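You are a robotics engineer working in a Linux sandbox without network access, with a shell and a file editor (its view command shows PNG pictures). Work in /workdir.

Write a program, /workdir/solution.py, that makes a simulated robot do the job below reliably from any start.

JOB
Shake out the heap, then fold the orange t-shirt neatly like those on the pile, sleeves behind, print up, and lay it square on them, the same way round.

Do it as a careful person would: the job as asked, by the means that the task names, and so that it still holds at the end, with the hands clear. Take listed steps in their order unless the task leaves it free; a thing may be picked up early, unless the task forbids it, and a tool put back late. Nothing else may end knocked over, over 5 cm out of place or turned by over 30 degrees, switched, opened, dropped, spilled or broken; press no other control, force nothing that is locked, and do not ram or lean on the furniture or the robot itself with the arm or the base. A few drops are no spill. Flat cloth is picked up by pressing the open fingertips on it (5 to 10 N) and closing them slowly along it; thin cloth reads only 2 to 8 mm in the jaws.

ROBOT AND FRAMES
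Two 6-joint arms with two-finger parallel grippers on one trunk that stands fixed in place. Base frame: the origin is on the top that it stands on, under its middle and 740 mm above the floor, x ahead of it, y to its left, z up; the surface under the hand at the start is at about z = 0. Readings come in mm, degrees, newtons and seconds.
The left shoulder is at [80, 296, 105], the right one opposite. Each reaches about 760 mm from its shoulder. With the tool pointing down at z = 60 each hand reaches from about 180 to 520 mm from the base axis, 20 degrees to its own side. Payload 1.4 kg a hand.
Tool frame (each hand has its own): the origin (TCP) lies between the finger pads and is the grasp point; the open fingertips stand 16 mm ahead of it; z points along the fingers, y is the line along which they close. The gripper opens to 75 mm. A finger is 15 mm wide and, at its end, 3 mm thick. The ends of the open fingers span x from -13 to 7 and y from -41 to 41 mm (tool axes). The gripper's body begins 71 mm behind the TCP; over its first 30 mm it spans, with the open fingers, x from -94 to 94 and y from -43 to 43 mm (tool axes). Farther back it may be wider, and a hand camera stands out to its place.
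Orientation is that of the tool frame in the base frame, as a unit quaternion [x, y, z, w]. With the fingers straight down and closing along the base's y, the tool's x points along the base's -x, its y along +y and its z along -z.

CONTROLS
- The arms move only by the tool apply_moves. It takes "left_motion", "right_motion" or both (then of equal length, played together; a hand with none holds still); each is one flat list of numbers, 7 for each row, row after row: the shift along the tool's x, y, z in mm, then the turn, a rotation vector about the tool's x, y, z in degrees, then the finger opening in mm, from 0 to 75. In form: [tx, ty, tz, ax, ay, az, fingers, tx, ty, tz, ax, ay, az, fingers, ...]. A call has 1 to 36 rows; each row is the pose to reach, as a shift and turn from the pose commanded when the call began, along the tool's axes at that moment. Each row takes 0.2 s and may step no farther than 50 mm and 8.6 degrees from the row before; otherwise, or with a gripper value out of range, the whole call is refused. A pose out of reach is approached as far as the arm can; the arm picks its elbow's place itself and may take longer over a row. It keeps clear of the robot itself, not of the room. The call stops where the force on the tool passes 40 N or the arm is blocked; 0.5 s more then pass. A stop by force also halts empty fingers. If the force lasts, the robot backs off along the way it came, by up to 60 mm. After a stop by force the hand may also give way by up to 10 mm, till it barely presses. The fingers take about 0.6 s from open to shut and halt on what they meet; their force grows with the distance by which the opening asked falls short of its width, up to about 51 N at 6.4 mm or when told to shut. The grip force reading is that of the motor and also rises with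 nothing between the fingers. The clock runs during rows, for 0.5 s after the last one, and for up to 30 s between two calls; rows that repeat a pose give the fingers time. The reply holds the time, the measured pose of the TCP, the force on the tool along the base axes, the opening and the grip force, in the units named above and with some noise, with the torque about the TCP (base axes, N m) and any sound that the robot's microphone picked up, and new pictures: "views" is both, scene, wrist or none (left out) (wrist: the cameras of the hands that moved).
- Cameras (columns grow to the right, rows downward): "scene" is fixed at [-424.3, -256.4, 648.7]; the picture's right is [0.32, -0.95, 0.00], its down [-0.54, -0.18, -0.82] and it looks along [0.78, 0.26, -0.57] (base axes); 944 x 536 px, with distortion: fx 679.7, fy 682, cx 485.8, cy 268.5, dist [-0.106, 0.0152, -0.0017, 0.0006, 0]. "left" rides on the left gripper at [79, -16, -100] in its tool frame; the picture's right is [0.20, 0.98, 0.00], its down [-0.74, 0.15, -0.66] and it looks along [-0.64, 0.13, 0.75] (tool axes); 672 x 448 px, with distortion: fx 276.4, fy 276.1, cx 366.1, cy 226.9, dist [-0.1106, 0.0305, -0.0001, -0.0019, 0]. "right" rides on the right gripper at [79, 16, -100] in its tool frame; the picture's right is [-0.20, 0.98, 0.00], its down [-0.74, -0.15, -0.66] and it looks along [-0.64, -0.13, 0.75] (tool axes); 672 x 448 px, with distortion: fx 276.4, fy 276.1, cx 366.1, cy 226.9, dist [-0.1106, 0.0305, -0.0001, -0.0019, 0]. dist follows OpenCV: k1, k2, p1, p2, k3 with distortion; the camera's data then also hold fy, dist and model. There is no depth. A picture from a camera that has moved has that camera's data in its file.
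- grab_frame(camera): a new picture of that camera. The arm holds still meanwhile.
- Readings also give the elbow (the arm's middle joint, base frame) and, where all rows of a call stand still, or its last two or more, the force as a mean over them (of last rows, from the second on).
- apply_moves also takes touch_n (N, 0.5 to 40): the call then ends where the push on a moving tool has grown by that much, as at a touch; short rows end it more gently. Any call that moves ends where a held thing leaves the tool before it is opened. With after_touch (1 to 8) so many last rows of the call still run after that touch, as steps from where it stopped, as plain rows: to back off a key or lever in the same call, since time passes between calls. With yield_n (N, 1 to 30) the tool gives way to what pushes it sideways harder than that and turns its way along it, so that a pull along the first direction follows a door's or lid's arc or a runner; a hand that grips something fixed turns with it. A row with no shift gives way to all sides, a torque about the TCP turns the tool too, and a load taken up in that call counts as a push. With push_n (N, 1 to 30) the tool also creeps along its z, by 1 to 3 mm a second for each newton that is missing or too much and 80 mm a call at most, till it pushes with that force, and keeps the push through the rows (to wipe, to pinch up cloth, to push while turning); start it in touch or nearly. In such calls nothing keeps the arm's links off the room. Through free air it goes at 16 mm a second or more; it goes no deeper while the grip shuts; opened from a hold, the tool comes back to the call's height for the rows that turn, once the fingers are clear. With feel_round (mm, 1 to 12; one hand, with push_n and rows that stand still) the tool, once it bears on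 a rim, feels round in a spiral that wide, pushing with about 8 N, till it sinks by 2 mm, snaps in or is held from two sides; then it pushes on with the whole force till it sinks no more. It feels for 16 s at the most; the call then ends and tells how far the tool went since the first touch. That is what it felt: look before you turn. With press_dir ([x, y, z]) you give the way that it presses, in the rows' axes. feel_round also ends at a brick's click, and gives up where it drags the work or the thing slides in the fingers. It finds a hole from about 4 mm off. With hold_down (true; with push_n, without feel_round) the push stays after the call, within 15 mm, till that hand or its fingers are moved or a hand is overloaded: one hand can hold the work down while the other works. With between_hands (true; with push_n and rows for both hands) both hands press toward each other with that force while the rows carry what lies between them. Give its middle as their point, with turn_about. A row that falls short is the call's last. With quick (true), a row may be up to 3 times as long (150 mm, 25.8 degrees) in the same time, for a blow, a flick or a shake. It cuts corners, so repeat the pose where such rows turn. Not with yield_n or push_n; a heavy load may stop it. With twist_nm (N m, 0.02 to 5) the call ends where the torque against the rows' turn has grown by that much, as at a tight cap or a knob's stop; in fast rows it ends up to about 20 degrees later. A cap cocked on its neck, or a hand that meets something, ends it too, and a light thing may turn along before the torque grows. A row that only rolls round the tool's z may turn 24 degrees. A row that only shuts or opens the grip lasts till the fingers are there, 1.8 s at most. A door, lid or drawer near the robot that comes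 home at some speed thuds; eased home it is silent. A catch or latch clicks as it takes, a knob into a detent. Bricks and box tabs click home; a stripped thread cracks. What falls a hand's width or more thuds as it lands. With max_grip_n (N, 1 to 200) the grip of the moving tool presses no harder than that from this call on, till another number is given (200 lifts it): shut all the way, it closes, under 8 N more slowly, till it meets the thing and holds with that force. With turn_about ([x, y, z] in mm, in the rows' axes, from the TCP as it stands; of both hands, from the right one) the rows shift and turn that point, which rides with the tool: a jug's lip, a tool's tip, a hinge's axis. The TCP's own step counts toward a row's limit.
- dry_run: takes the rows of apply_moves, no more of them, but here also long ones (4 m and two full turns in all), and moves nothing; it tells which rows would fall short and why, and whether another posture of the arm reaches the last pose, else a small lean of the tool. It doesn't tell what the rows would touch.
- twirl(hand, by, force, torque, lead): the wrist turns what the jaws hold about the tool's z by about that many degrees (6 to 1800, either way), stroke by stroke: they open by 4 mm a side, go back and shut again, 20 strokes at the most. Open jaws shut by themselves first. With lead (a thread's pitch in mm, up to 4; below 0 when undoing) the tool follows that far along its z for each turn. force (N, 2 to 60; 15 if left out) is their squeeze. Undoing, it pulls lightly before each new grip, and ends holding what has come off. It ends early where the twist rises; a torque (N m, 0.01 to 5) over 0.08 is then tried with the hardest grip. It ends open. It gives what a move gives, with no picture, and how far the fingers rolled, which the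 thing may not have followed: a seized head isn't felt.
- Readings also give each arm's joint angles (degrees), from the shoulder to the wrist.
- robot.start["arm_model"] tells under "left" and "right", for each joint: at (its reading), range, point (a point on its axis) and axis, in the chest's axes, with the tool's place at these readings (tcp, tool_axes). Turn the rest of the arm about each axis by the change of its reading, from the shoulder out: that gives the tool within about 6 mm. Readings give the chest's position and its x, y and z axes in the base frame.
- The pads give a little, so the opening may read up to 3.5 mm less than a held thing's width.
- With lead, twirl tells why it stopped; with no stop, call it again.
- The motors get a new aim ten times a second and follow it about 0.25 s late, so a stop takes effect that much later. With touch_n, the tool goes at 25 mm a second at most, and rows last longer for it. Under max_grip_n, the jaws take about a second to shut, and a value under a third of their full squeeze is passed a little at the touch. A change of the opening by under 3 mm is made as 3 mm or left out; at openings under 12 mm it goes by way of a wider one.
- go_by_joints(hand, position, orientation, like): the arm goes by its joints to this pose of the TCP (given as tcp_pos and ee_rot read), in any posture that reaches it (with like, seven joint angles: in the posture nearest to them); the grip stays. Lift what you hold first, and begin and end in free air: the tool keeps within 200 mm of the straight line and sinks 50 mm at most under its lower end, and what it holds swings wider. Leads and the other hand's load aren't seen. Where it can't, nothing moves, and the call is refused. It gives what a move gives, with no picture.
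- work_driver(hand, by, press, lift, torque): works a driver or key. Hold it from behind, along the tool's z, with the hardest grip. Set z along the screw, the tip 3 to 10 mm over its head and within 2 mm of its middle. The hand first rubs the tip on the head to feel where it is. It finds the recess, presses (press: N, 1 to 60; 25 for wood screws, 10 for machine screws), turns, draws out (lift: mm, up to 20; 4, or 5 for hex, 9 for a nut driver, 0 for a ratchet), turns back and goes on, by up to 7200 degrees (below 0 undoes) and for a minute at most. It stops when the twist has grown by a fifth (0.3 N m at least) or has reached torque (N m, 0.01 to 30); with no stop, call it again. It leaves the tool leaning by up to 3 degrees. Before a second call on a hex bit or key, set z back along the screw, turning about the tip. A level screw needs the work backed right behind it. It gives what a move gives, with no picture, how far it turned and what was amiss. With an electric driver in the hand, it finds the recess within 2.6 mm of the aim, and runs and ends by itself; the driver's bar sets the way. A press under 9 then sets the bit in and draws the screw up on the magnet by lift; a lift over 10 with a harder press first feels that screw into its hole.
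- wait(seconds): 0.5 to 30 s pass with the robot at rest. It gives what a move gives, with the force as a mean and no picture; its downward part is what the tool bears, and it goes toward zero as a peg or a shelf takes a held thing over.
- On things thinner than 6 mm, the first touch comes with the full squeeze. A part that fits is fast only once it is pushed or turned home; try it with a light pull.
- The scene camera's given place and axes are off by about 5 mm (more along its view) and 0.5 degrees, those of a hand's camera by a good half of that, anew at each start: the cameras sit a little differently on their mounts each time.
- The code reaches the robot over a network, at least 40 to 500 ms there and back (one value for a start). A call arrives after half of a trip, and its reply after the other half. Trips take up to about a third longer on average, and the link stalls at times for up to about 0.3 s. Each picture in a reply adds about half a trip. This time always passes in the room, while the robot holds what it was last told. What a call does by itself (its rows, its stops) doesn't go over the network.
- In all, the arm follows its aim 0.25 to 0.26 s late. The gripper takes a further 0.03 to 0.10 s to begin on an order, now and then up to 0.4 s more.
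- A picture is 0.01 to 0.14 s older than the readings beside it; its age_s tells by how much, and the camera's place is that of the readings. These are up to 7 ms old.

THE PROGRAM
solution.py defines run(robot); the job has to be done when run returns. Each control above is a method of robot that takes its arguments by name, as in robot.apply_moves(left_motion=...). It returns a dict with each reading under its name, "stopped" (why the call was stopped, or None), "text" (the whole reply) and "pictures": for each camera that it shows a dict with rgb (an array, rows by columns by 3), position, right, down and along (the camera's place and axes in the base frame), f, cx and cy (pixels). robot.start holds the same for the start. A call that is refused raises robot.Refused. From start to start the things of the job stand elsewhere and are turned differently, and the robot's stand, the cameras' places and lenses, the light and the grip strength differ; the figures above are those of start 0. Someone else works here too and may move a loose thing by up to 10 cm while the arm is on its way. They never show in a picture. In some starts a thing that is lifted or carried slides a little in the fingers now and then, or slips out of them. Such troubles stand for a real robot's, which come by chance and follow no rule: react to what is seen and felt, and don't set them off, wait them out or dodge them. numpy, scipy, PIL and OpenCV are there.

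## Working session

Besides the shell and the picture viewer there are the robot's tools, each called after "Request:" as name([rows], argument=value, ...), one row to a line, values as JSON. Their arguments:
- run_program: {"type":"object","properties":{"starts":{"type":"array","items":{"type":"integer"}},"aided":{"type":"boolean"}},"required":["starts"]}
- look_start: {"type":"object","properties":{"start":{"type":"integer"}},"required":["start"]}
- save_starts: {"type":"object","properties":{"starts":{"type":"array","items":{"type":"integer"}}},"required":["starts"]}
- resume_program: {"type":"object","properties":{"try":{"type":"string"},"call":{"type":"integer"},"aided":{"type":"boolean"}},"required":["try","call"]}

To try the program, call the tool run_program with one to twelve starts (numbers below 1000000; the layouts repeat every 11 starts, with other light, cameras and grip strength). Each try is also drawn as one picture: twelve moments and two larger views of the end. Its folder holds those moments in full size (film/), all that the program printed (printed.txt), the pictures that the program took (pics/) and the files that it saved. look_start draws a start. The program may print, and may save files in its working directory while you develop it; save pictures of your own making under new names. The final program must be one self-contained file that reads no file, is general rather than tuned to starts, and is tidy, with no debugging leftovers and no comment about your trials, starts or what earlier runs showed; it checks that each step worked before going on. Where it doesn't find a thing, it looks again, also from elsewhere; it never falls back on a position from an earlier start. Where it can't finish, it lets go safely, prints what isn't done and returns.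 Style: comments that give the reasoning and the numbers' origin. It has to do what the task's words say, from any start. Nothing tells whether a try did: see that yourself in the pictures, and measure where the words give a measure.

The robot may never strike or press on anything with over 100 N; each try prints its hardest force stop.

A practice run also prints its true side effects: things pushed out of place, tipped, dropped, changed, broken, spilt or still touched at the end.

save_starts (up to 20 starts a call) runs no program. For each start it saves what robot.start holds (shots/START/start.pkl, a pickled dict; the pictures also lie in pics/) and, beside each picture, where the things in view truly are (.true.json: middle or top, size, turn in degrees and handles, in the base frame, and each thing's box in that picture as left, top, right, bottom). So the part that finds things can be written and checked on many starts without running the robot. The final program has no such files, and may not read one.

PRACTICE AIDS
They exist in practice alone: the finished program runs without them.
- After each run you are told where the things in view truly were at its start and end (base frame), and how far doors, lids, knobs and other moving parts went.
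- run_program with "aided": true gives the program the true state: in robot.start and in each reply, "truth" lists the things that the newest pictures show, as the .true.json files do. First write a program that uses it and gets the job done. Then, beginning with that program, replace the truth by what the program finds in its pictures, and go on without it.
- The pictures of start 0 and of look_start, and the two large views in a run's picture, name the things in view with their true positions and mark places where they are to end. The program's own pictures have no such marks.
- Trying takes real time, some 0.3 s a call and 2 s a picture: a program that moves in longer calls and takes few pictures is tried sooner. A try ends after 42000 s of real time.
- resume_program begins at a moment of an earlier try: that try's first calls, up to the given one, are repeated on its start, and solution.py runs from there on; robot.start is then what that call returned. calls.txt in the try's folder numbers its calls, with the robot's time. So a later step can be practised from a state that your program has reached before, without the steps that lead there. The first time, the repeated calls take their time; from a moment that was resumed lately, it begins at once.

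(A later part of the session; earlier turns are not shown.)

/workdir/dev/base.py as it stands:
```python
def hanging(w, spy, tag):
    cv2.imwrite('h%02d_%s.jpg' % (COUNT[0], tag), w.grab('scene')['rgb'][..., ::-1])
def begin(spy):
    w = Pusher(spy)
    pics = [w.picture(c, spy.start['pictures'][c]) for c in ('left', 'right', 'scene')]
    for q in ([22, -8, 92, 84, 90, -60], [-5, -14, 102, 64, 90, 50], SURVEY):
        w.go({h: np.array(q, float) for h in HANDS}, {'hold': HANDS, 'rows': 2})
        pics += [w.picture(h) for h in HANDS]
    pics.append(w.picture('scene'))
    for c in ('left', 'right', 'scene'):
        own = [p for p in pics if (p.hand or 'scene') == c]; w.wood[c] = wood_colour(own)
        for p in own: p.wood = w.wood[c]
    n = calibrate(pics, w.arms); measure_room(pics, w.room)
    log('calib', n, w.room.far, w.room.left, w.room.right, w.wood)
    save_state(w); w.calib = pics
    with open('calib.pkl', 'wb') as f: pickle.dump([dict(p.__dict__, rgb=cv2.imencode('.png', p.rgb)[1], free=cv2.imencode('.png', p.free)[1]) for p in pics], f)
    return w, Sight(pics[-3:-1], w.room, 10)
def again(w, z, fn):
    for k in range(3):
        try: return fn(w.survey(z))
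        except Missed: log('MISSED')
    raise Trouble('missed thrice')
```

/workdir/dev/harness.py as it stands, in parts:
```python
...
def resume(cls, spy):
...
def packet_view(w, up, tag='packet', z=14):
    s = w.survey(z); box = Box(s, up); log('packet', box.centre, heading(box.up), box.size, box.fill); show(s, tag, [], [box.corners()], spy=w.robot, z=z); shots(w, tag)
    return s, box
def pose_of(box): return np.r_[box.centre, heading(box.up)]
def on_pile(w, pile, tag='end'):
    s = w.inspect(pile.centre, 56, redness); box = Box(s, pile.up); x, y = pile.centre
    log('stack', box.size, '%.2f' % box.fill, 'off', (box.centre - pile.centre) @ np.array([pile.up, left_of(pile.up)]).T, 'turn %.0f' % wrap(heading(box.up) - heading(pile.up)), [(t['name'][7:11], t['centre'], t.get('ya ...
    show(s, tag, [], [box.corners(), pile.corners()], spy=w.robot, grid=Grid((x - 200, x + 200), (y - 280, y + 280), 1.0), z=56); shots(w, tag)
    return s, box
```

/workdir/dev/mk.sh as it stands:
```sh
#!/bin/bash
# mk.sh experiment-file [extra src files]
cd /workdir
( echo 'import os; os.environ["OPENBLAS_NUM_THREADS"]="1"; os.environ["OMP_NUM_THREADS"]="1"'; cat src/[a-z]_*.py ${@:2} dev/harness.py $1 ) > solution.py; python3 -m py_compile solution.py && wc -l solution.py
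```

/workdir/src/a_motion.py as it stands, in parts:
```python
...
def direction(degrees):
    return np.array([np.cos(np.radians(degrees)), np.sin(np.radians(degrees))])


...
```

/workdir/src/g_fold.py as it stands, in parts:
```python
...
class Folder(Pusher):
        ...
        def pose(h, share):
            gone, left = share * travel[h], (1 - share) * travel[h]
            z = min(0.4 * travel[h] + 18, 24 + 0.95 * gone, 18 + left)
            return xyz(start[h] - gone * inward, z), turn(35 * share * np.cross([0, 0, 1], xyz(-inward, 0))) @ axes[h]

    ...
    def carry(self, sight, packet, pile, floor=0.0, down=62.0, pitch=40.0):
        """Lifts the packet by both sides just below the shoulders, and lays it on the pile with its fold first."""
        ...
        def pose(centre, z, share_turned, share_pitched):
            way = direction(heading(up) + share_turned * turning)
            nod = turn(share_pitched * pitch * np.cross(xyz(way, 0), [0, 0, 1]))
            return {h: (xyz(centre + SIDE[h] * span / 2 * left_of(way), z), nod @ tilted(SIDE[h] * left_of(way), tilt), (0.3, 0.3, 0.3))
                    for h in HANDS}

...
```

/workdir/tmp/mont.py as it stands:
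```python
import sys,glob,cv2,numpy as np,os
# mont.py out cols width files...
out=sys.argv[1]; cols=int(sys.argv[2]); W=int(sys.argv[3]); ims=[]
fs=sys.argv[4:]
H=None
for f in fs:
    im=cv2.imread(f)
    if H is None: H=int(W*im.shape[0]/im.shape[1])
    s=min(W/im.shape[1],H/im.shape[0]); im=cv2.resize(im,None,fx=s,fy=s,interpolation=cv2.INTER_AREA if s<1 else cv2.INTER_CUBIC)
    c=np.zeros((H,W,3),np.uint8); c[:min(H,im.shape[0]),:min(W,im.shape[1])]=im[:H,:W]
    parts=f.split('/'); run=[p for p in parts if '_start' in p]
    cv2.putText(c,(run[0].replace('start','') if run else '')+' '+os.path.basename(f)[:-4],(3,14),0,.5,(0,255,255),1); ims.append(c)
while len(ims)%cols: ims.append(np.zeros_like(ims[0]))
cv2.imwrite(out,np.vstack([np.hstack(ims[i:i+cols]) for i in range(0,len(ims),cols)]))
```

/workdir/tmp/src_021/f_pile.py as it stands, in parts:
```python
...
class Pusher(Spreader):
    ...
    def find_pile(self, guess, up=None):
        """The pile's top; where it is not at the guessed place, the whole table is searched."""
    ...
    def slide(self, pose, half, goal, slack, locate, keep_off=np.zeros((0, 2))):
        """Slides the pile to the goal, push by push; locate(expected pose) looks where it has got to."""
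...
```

```bash
cd /workdir; grep -v truth runs/024_start5/log.txt | cut -c1-200; python3 tmp/mont.py tmp/m.jpg 3 640 runs/024_start5/v0[2-5]*.jpg runs/024_start5/h*packet*.jpg; cat runs/024_start5/printed.txt; cat runs/024_start5/calls.txt | tail -48
```

```text
#1 go_by 0 rows t=155.7 wall=3 
#2 go_by 0 rows t=156.7 wall=4 
#3 apply 1 rows t=157.7 wall=6  | l [260. 128. 316.] F[ 1. -0.  1.] o73.0 g0 | r [ 261. -128.  316.] F[1. 0. 2.] o75.0 g0
#4 wait 0 rows t=158.9 wall=7 
strip half 90 length 381 misfit 3.3 head -90 [173. 173. 171. 172. 170. 166.] [ 388.3 -198.6]
  plan [132, 145, 117, 107, 111, 138, 238]
  half (15, 15) 238
  plan [107, 82, 104, 80, 91, 94, 181]
  half (15, 35) 181
  view 1 strip call 6 area 63344 unseen 0
#7 apply 18 rows t=167.1 wall=22  | l [ 175. -163.   95.] F[-0.  1.  1.] o38.0 g0 | r [ 412. -176.   98.] F[ 0.  0. -0.] o38.2 g0
#8 apply 4 rows t=168.8 wall=26  | l [ 219. -165.   72.] F[-0.  3. -1.] o38.0 g0 | r [ 373. -177.   74.] F[-1. -0.  0.] o38.2 g0
#9 apply 8 rows t=171.3 wall=43  | l [ 220. -164.   22.] F[-0. -2.  4.] o38.0 g0 | r [ 376. -176.   21.] F[-1. -2.  4.] o38.2 g0
level {'left': np.float64(10.253113305744872), 'right': np.float64(8.153036864727513)}
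#10 apply 8 rows t=173.9 wall=77  | l [ 227. -152.   21.] F[ 0. -4.  4.] o2.2 g15 | r [ 376. -160.   23.] F[ 1. -1.  3.] o4.0 g17
#11 apply 13 rows t=177.4 wall=120  | l [226.  30.  94.] F[ 0. -2.  1.] o2.2 g14 | r [365.  13. 100.] F[ 0. -0. -0.] o4.0 g17
#15 apply 9 rows t=181.3 wall=174  | l [226. 195.  37.] F[ 0. -2. -1.] o2.0 g14 | r [366. 189.  42.] F[-3. -5. -1.] o4.0 g17
#19 apply 9 rows t=185.2 wall=244  | l [223. 229. 102.] F[-0.  0. -2.] o24.5 g0 | r [364. 220. 103.] F[-2. -3. -0.] o24.0 g0
#20 apply 20 rows t=190.1 wall=263  | l [260. 127. 314.] F[-1.  0. -2.] o75.0 g0 | r [ 261. -127.  317.] F[ 2. -0.  1.] o75.0 g0
#21 wait 0 rows t=191.4 wall=265 
packet [312.5 128.6] 94.0 [189.8 185.4] 0.9405695021515715
  view 2 packet call 23 area 33084 unseen 0
  view 3 tow call 24 area 33084 unseen 0
course 39.06586902934944
  plan [11, 9, 0, 0, 0, 0, 0, 15]
#25 apply 14 rows t=197.3 wall=282  | l [232. 305. 242.] F[-0. -1.  1.] o59.5 g0 | r [312.  33. 124.] F[-0.  0.  0.] o59.0 g0
#26 apply 1 rows t=198.3 wall=283  | r [313.  36. 101.] F[ 0. -0.  1.] o59.0 g0
#27 apply 4 rows t=199.9 wall=287  | r [314.  37.  39.] F[ 1. -1.  6.] o58.8 g0
level {'right': np.float64(5.714069935007036)}
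#28 apply 4 rows t=201.5 wall=294  | r [313.  54.  39.] F[-1. -2.  2.] o59.0 g0
#29 apply 8 rows t=203.9 wall=328  | r [314.  49.  25.] F[1. 0. 2.] o4.0 g42
#30 apply 17 rows t=208.1 wall=401  | r [162.  68.  32.] F[1. 1. 0.] o4.0 g42
#31 apply 9 rows t=210.8 wall=422  | r [127.  29. 118.] F[-0. -0.  0.] o25.8 g0
#32 apply 14 rows t=215.0 wall=427  | l [260. 130. 314.] F[-0.  1.  0.] o75.0 g0 | r [ 259. -127.  314.] F[-1. -0. -0.] o74.8 g0
#33 wait 0 rows t=216.3 wall=430 
packet [225.1 119.4] 40.0 [186.8 187.8] 0.9457234875611465
  view 4 packet call 35 area 33184 unseen 0
#37 apply 15 rows t=222.3 wall=445  | l [232. 304. 242.] F[0. 0. 1.] o75.0 g0 | r [ 171. -475.  234.] F[ 0.  0. -0.] o74.8 g0
#38 wait 0 rows t=223.5 wall=447 
#40 apply 2 rows t=225.2 wall=452  | l [232. 305. 242.] F[-0.  0.  0.] o75.0 g0 | r [ 156. -447.  229.] F[1. 1. 2.] o74.8 g0
#41 wait 0 rows t=226.4 wall=454 
  view 5 pile call 42 area 27380 unseen 0
pile [ 212.5 -485.5] 2 [178.8 161.8] 0.95 [('blue', [220.0, -482.0], 2.0), ('grey', [227.0, -488.0], 0.0)]
  push plan [ 0. 80.  0.] [ 90. 290.   0.] 2.2 2
  push right 0 expect [ 292.4 -482.7    2. ]
#43 apply 4 rows t=228.9 wall=459  | l [232. 305. 242.] F[-0.  1.  0.] o75.0 g0 | r [  78. -494.  125.] F[ 0. -0.  0.] o74.8 g0
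#44 apply 6 rows t=230.8 wall=462  | r [  76. -495.   22.] F[-0.  0. -0.] o74.8 g0
#45 apply 8 rows t=233.3 wall=469  | r [ 173. -493.   22.] F[-1. -1. -0.] o74.8 g0
Traceback (most recent call last):
  File "solution.py", line 1561, in run
    try: experiment(Spy(robot))
         ~~~~~~~~~~^^^^^^^^^^^^
  File "solution.py", line 1584, in experiment
    w.slide(pose_of(pile[0]), np.array([100., 90]), np.array([285., -190, 5]), np.array([18., 30, 15]), locate, s.outline[::10])
    ~~~~~~~^^^^^^^^^^^^^^^^^^^^^^^^^^^^^^^^^^^^^^^^^^^^^^^^^^^^^^^^^^^^^^^^^^^^^^^^^^^^^^^^^^^^^^^^^^^^^^^^^^^^^^^^^^^^^^^^^^^^^
  File "solution.py", line 1347, in slide
    hanging(self, self.robot, 'push')
    ^^^^^^^
NameError: name 'hanging' is not defined

NameError: name 'hanging' is not defined
59 147.3 s apply_moves
60 153.5 s apply_moves
61 154.8 s wait
62 155.7 s go_by_joints
63 156.7 s go_by_joints
64 157.7 s apply_moves
65 158.9 s wait
66 159.3 s grab_frame
67 159.7 s grab_frame
68 167.1 s apply_moves
69 168.8 s apply_moves
70 171.3 s apply_moves
71 173.9 s apply_moves
72 177.4 s apply_moves
73 177.6 s grab_frame
74 178.1 s grab_frame
75 178.4 s grab_frame
76 181.3 s apply_moves
77 181.6 s grab_frame
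78 182.0 s grab_frame
79 182.4 s grab_frame
80 185.2 s apply_moves
81 190.1 s apply_moves
82 191.4 s wait
83 191.7 s grab_frame
84 192.1 s grab_frame
85 193.0 s grab_frame
86 197.3 s apply_moves
87 198.3 s apply_moves
88 199.9 s apply_moves
89 201.5 s apply_moves
90 203.9 s apply_moves
91 208.1 s apply_moves
92 210.8 s apply_moves
93 215.0 s apply_moves
94 216.3 s wait
95 216.7 s grab_frame
96 217.1 s grab_frame
97 218.0 s grab_frame
98 222.3 s apply_moves
99 223.5 s wait
100 223.8 s grab_frame
101 225.2 s apply_moves
102 226.4 s wait
103 226.7 s grab_frame
104 228.9 s apply_moves
105 230.8 s apply_moves
106 233.3 s apply_moves
```

View /workdir/tmp/m.jpg

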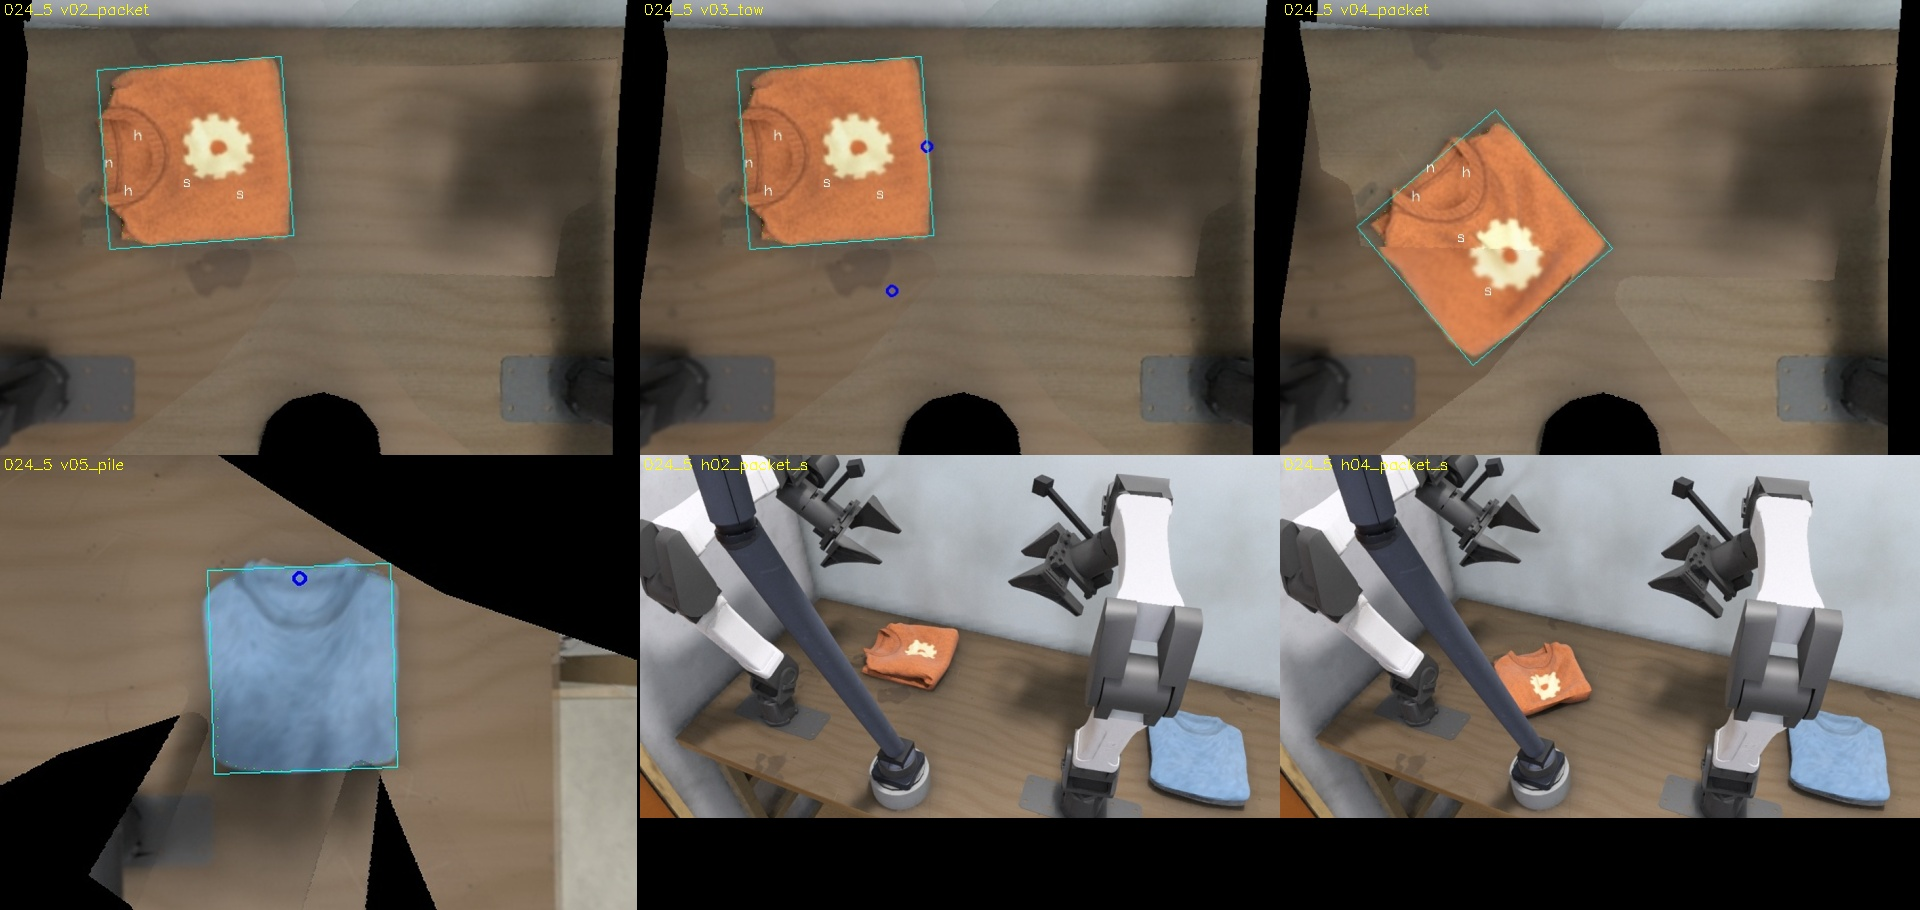

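```bash
cd /workdir; cat > dev/e16.py <<'EOF'
def experiment(spy):
    w = resume(Folder, spy)
    pile = [w.find_pile(np.array([200., -500]))]
    def locate(pose):
        pile[0] = w.find_pile(pose[:2], direction(pose[2])); return pose_of(pile[0])
    w.slide(pose_of(pile[0]), np.array([100., 90]), np.array([285., -190, 5]), np.array([18., 30, 15]), locate)
    s, packet = packet_view(w, direction(35))
    w.carry(s, packet, pile[0])
    on_pile(w, pile[0])
EOF
dev/mk.sh dev/e16.py dev/base.py
```

```text
1606 solution.py
```

Request:
resume_program(try="024_start5", call=94, aided=true)

```text
start 5: the program ran to its end; ended at 330 s after 71 calls; force stops 0; side effects: rag pile was pushed out of place; picture: runs/025_start5/film.png
truly, at the start (base frame, mm): small orange t-shirt middle [169.0, -89.0, 22.0], its own corners (two of the hem, then the upper outer ends) [[147.0, -4.0, 2.0], [89.0, -75.0, 10.0], [89.0, -159.0, 15.0], [268.0, -50.0, 1.0]], the middle of its top edge [128.0, -191.0, 7.0], 24% lying open; folded blue t-shirt middle [220.0, -482.0, 30.0], turned -88.0 degrees; folded grey t-shirt middle [227.0, -488.0, 10.0], turned -90.0 degrees
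truly, at the end (base frame, mm): small orange t-shirt middle [262.0, -198.0, 56.0], its own corners (two of the hem, then the upper outer ends) [[344.0, -153.0, 51.0], [335.0, -213.0, 46.0], [277.0, -174.0, 58.0], [217.0, -162.0, 61.0]], the middle of its top edge [360.0, -170.0, 49.0], 28% lying open; folded blue t-shirt middle [277.0, -198.0, 30.0], turned -83.0 degrees; folded grey t-shirt middle [281.0, -200.0, 10.0], turned -85.0 degrees
```

```bash
cd /workdir; grep -v "   truth" runs/025_start5/log.txt | cut -c1-220; ls runs/025_start5; python3 tmp/mont.py tmp/m.jpg 3 640 runs/025_start5/v*carry.jpg runs/025_start5/h*{grip,over,down}*.jpg runs/025_start5/*end*.jpg
```

```text
#1 go_by 0 rows t=217.4 wall=421 
#2 go_by 0 rows t=218.4 wall=422 
#3 apply 15 rows t=222.5 wall=428  | l [233. 304. 242.] F[ 1.  1. -0.] o75.0 g0 | r [ 170. -475.  234.] F[-0.  1. -2.] o74.8 g0
#4 wait 0 rows t=223.8 wall=430 
#6 apply 2 rows t=225.4 wall=435  | l [233. 304. 242.] F[1. 0. 0.] o75.0 g0 | r [ 157. -445.  229.] F[ 2. -0.  1.] o74.8 g0
#7 wait 0 rows t=226.7 wall=437 
  view 1 pile call 8 area 27272 unseen 0
pile [ 212.9 -484.7] 2 [177.5 162.5] 0.95 [('blue', [220.0, -482.0], 2.0), ('grey', [227.0, -488.0], 0.0)]
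  push plan [ 0. 80.  0.] [ 90. 290.   0.] 2.2 2
  push right 0 expect [ 292.8 -481.9    2. ]
#9 apply 4 rows t=229.5 wall=443  | l [233. 304. 242.] F[ 1. -0.  0.] o75.0 g0 | r [  78. -493.  125.] F[ 2.  1. -0.] o74.8 g0
#10 apply 6 rows t=231.5 wall=446  | r [  76. -494.   22.] F[-1. -0.  1.] o74.8 g0
#11 apply 8 rows t=233.9 wall=452  | r [ 174. -494.   22.] F[-1. -1. -0.] o74.8 g0
#13 apply 5 rows t=236.1 wall=459  | r [ 152. -492.  122.] F[ 0.  1. -1.] o74.8 g0
#14 apply 4 rows t=237.7 wall=462  | l [233. 304. 242.] F[ 0. -1.  1.] o75.0 g0 | r [ 257. -475.  242.] F[-0. -0. -2.] o74.8 g0
#15 wait 0 rows t=239.0 wall=464 
#17 apply 3 rows t=240.8 wall=469  | l [233. 304. 242.] F[-1.  0. -0.] o75.0 g0 | r [ 201. -463.  250.] F[ 0. -0.  1.] o74.8 g0
#18 wait 0 rows t=242.1 wall=471 
  view 2 pile call 19 area 27408 unseen 2
pile [ 279.3 -486.6] 3 [177.2 163.9] 0.94 [('blue', [285.0, -483.0], 3.0), ('grey', [289.0, -489.0], 2.0)]
  push plan [ 0. 20.  0.] [ 90. 290.   0.] 2.0 5
  push right 0 expect [ 299.3 -485.5    3. ]
#20 apply 4 rows t=245.2 wall=479  | l [232. 304. 242.] F[ 1. -0. -0.] o75.0 g0 | r [ 146. -500.  126.] F[ 0. -1.  0.] o74.8 g0
#21 apply 6 rows t=247.2 wall=482  | r [ 144. -500.   23.] F[ 0. -0.  0.] o74.8 g0
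#22 apply 4 rows t=248.9 wall=486  | r [ 181. -498.   22.] F[-2. -0.  0.] o74.8 g0
#24 apply 5 rows t=251.2 wall=493  | r [ 160. -498.  122.] F[ 0.  0. -1.] o74.8 g0
#25 apply 4 rows t=252.9 wall=496  | l [233. 305. 242.] F[-0.  0.  1.] o75.0 g0 | r [ 264. -480.  243.] F[ 0. -1. -0.] o74.8 g0
#26 wait 0 rows t=254.2 wall=498 
#28 apply 2 rows t=255.9 wall=502  | l [233. 305. 242.] F[-0. -0.  0.] o75.0 g0 | r [ 208. -467.  251.] F[ 0.  0. -1.] o74.8 g0
#29 wait 0 rows t=257.2 wall=505 
  view 3 pile call 30 area 27392 unseen 7
pile [ 286.3 -486.3] 3 [177.  164.1] 0.94 [('blue', [292.0, -483.0], 4.0), ('grey', [296.0, -489.0], 2.0)]
  push plan [ 90. 290.   0.] None 2.0 1
  push right 12 expect [ 271.1 -196.7    3. ]
#31 apply 12 rows t=261.5 wall=515  | l [232. 305. 242.] F[-1. -1. -0.] o75.0 g0 | r [ 289. -602.  126.] F[-2.  0. -1.] o74.8 g0
#32 apply 6 rows t=263.5 wall=518  | r [ 290. -604.   27.] F[0. 0. 1.] o74.8 g0
#33 apply 25 rows t=269.4 wall=538  | r [ 276. -305.   20.] F[-0. -1. -1.] o74.8 g0
#35 apply 5 rows t=271.9 wall=546  | r [ 276. -322.  122.] F[-2.  0. -1.] o74.8 g0
#36 apply 5 rows t=273.7 wall=550  | l [232. 305. 242.] F[-0. -1. -2.] o75.0 g0 | r [ 246. -233.  220.] F[0. 0. 2.] o74.8 g0
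#37 wait 0 rows t=275.0 wall=552 
#39 apply 2 rows t=276.8 wall=557  | l [232. 305. 241.] F[-1. -0.  0.] o75.0 g0 | r [ 216. -224.  236.] F[ 0. -1.  2.] o74.8 g0
#40 wait 0 rows t=278.0 wall=559 
  view 4 pile call 41 area 27268 unseen 0
pile [ 274.3 -201.2] 7 [177.5 162.4] 0.95 [('blue', [277.0, -198.0], 7.0), ('grey', [281.0, -200.0], 5.0)]
#42 apply 14 rows t=282.5 wall=568  | l [260. 129. 315.] F[0. 2. 2.] o75.0 g0 | r [ 260. -130.  314.] F[-0.  1.  1.] o74.8 g0
#43 wait 0 rows t=283.7 wall=571 
packet [224.6 119.3] 41.0 [186.3 190.1] 0.9445651376336972
  view 5 packet call 45 area 33456 unseen 0
  view 6 carry call 46 area 33456 unseen 0
  plan [167, 125, 12, 65, 239, 0, 78, 36, 0, 0, 14]
#47 apply 15 rows t=291.0 wall=594  | l [171. 237. 133.] F[-0. -1. -1.] o63.0 g0 | r [326.  32. 122.] F[-2. -2. -1.] o62.8 g0
#48 apply 3 rows t=292.4 wall=598  | l [194. 203. 103.] F[0. 1. 1.] o63.0 g0 | r [300.  66.  97.] F[-1. -1. -0.] o62.8 g0
#49 apply 4 rows t=294.1 wall=608  | l [193. 202.  32.] F[-1.  1. -0.] o63.0 g0 | r [300.  68.  39.] F[ 1. -2.  6.] o62.5 g0
level {'left': np.float64(-2.0500655560539442), 'right': np.float64(7.179743690116876)}
#50 apply 4 rows t=295.6 wall=645  | l [213. 184.  31.] F[-2.  4.  7.] o63.0 g0 | r [283.  88.  41.] F[ 2. -2.  2.] o62.8 g0
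#51 apply 8 rows t=298.2 wall=717  | l [209. 191.  21.] F[ 2. -3.  4.] o6.8 g32 | r [288.  85.  30.] F[0. 2. 2.] o6.0 g27
#55 apply 36 rows t=307.7 wall=889  | l [154. -74. 205.] F[ 1. -1. -1.] o6.5 g29 | r [ 180. -218.  208.] F[ 0.  2. -1.] o5.0 g58
#56 apply 7 rows t=309.9 wall=925  | l [ 162. -135.  203.] F[-0. -2. -2.] o6.2 g29 | r [ 169. -280.  207.] F[0. 2. 1.] o5.0 g58
#60 apply 21 rows t=316.2 wall=1065  | l [ 297. -122.   70.] F[-1. -2.  2.] o6.2 g28 | r [ 305. -273.   65.] F[1. 2. 0.] o5.0 g58
#64 apply 9 rows t=320.2 wall=1266  | l [289. -65. 146.] F[-1.  0. -1.] o26.2 g0 | r [ 296. -328.  147.] F[-1.  1. -2.] o26.5 g0
#65 apply 16 rows t=324.3 wall=1279  | l [233. 304. 242.] F[-1. -0.  0.] o74.8 g0 | r [ 244. -234.  230.] F[ 0. -0. -1.] o75.0 g0
#66 wait 0 rows t=325.5 wall=1281 
#68 apply 3 rows t=327.6 wall=1288  | l [233. 304. 242.] F[-0. -0. -0.] o74.8 g0 | r [ 236. -200.  257.] F[-2.  1. -2.] o75.0 g0
#69 wait 0 rows t=328.8 wall=1291 
stack [185.  194.4] 0.94 off [-0.  -0.6] turn 4 [('rang', [262.0, -198.0, 56.0], None), ('blue', [277.0, -198.0, 30.0], -83.0), ('grey', [281.0, -200.0, 10.0], -85.0)]
  view 7 end call 70 area 33644 unseen 5
calls.txt
film
film.png
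h01_push.jpg
h02_push.jpg
h03_push.jpg
h05_packet_s.jpg
h06_down_l.jpg
h06_down_r.jpg
h06_down_s.jpg
h06_grip_l.jpg
h06_grip_r.jpg
h06_grip_s.jpg
h06_over_l.jpg
h06_over_r.jpg
h06_over_s.jpg
h07_end_s.jpg
log.txt
pics
printed.txt
solution.py
v01.pkl
v01_pile.jpg
v02.pkl
v02_pile.jpg
v03.pkl
v03_pile.jpg
v04.pkl
v04_pile.jpg
v05.pkl
v05_packet.jpg
v06.pkl
v06_carry.jpg
v07.pkl
v07_end.jpg
```

View /workdir/tmp/m.jpg

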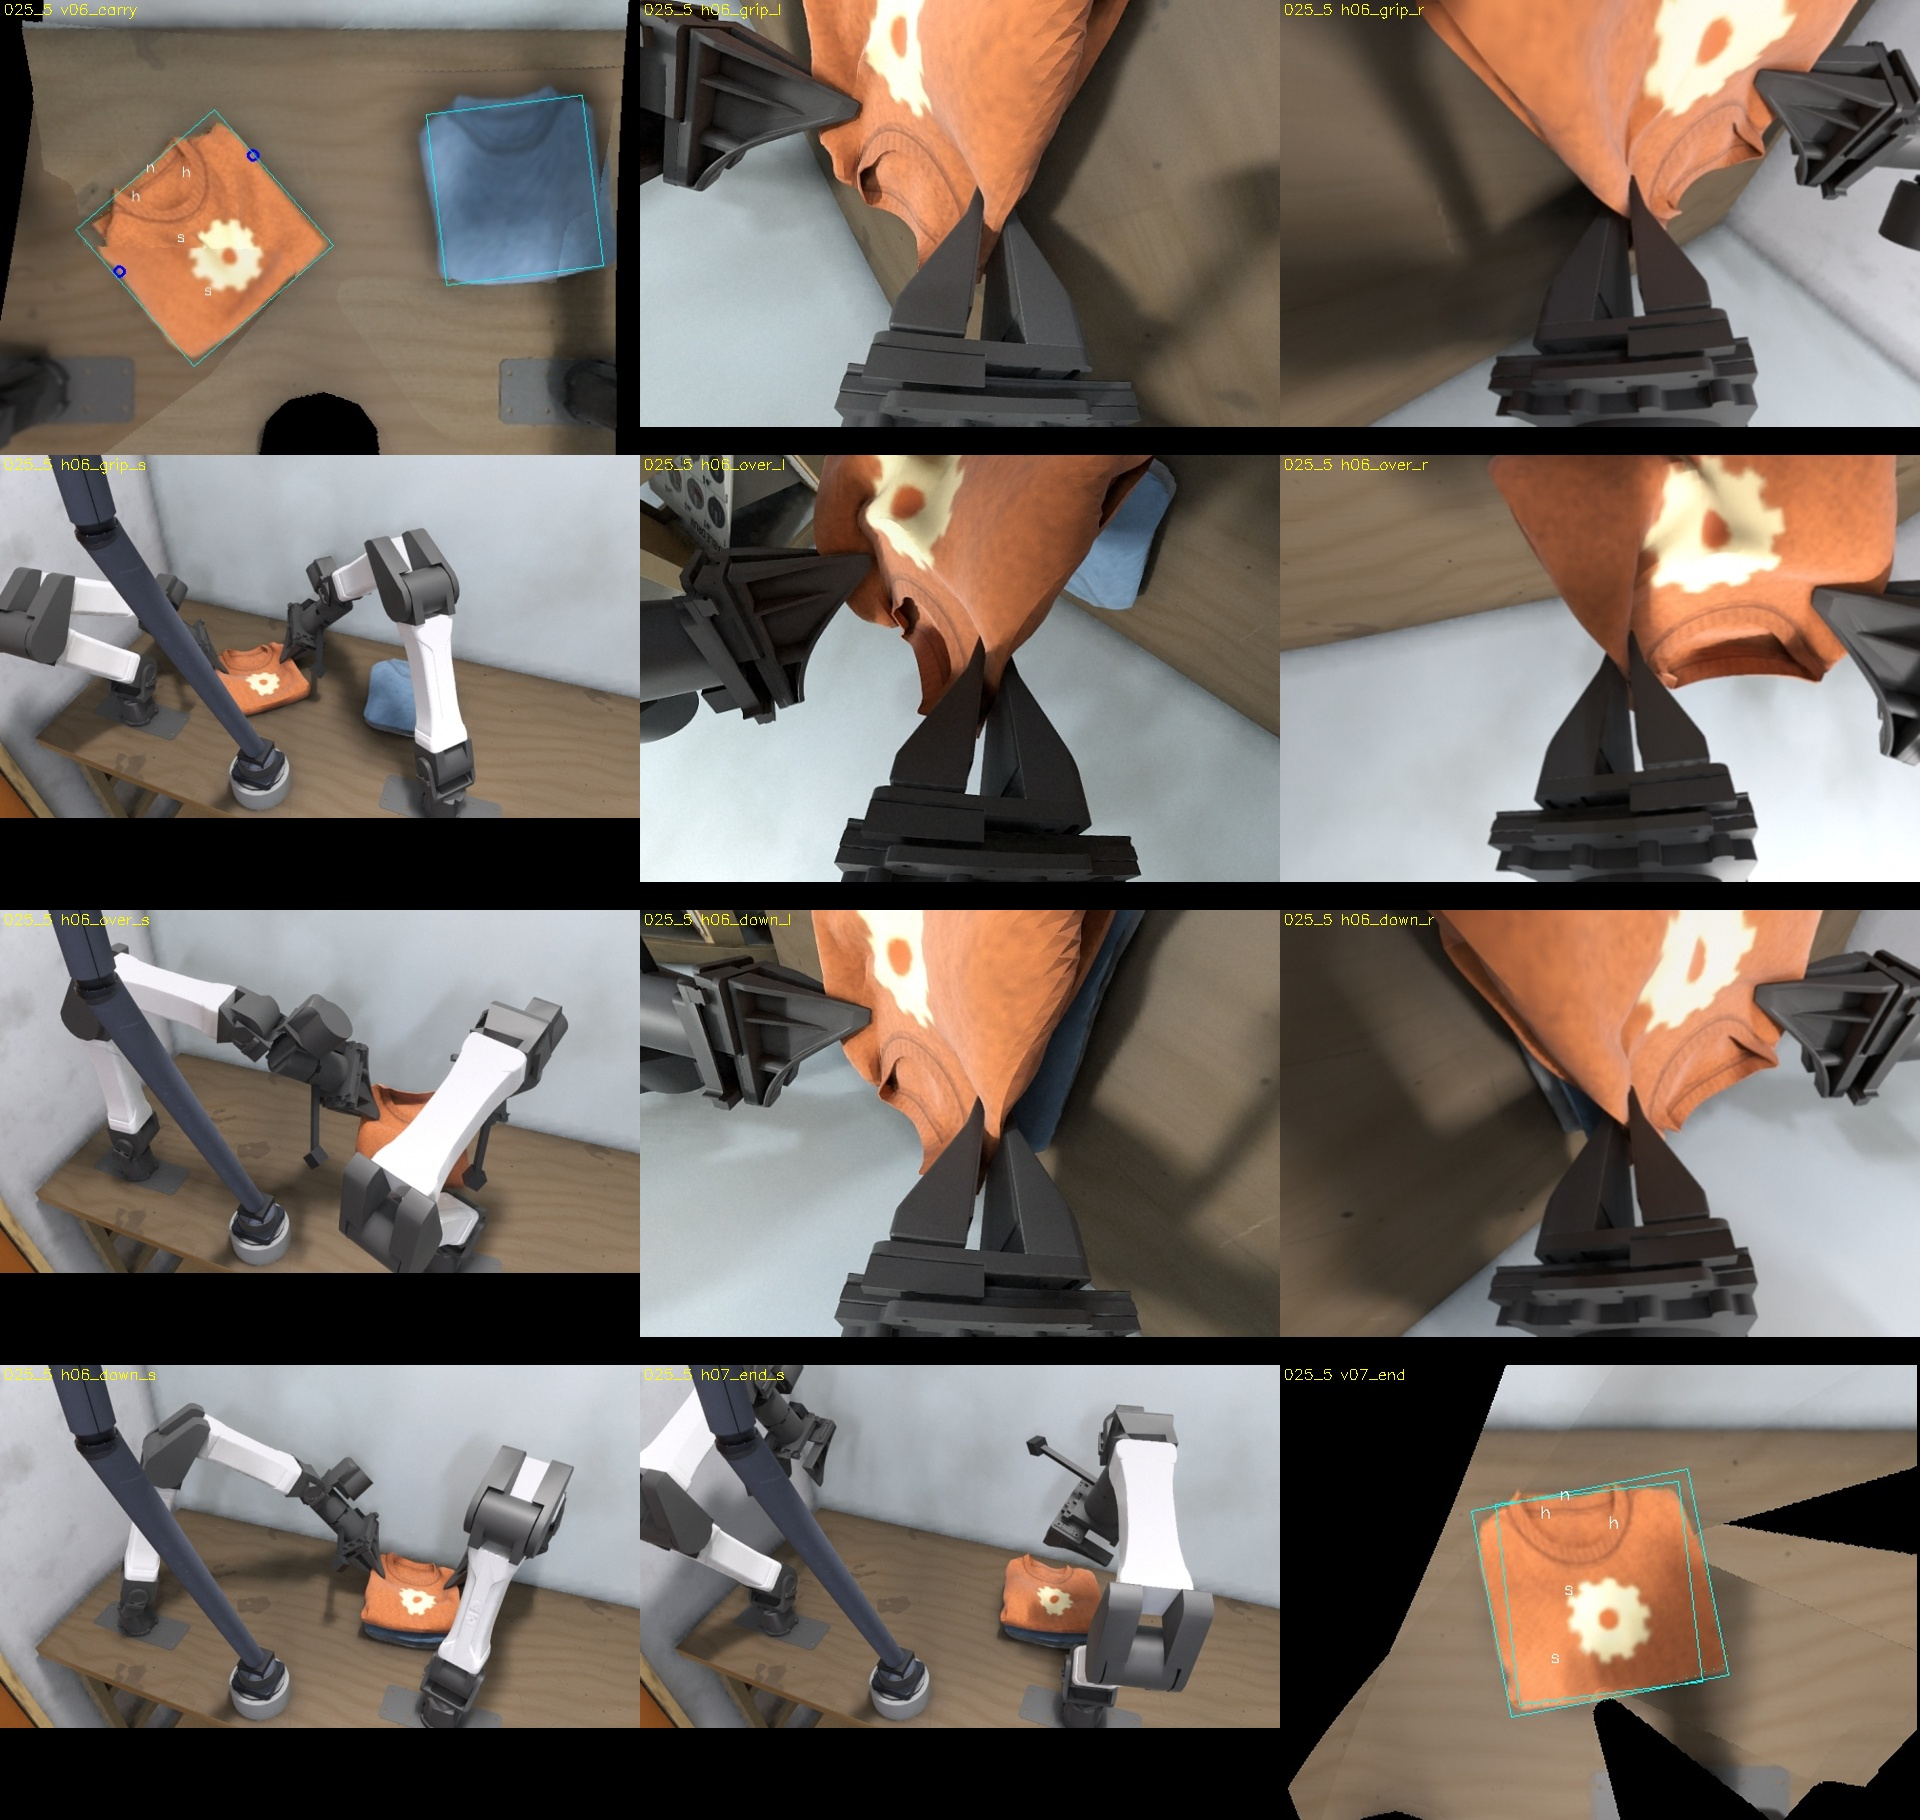

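```bash
cd /workdir; ls -la src dev | head -80; wc -l src/*.py dev/harness.py dev/base.py
```

```text
dev:
total 168
drwxr-xr-x  5 agent agent  4096 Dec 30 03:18 .
drwxr-xr-x 10 agent agent  4096 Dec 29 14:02 ..
-rw-r--r--  1 agent agent  1168 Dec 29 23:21 base.py
-rw-r--r--  1 agent agent  1792 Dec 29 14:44 common.py
-rw-r--r--  1 agent agent   969 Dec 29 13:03 e1.py
-rw-r--r--  1 agent agent 10167 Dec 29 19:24 e10.py
-rw-r--r--  1 agent agent 11375 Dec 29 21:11 e11.py
-rw-r--r--  1 agent agent   686 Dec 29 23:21 e12.py
-rw-r--r--  1 agent agent  5623 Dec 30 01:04 e13.py
-rw-r--r--  1 agent agent  5693 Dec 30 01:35 e14.py
-rw-r--r--  1 agent agent  6665 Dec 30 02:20 e15.py
-rw-r--r--  1 agent agent   419 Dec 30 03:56 e16.py
-rw-r--r--  1 agent agent  2243 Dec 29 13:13 e2.py
-rw-r--r--  1 agent agent  2701 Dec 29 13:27 e3.py
-rw-r--r--  1 agent agent  1791 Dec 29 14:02 e4.py
-rw-r--r--  1 agent agent  1299 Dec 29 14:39 e5.py
-rw-r--r--  1 agent agent  4568 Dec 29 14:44 e6.py
-rw-r--r--  1 agent agent  1914 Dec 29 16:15 e7.py
-rw-r--r--  1 agent agent  9085 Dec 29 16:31 e8.py
-rw-r--r--  1 agent agent 11354 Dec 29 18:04 e9.py
-rw-r--r--  1 agent agent  4993 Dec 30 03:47 harness.py
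-rw-r--r--  1 agent agent  5286 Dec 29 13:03 lib0.py
-rw-r--r--  1 agent agent  1079 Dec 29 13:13 lib1.py
-rwxr-xr-x  1 agent agent   277 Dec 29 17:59 mk.sh
-rw-r--r--  1 agent agent     1 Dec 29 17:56 none.py
drwxr-xr-x  2 agent agent  4096 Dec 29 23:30 state
drwxr-xr-x  2 agent agent  4096 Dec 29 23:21 state017
drwxr-xr-x  2 agent agent  4096 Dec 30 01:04 state018

src:
total 104
drwxr-xr-x  2 agent agent  4096 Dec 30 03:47 .
drwxr-xr-x 10 agent agent  4096 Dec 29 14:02 ..
-rw-r--r--  1 agent agent 15916 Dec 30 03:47 a_motion.py
-rw-r--r--  1 agent agent 11198 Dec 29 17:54 b_vision.py
-rw-r--r--  1 agent agent  9326 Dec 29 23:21 c_look.py
-rw-r--r--  1 agent agent 17171 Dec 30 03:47 d_hands.py
-rw-r--r--  1 agent agent 11716 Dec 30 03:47 e_spread.py
-rw-r--r--  1 agent agent  8980 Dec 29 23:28 f_pile.py
-rw-r--r--  1 agent agent  9523 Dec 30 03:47 g_fold.py
  318 src/a_motion.py
  211 src/b_vision.py
  169 src/c_look.py
  298 src/d_hands.py
  211 src/e_spread.py
  143 src/f_pile.py
  149 src/g_fold.py
   75 dev/harness.py
   22 dev/base.py
 1596 total
```

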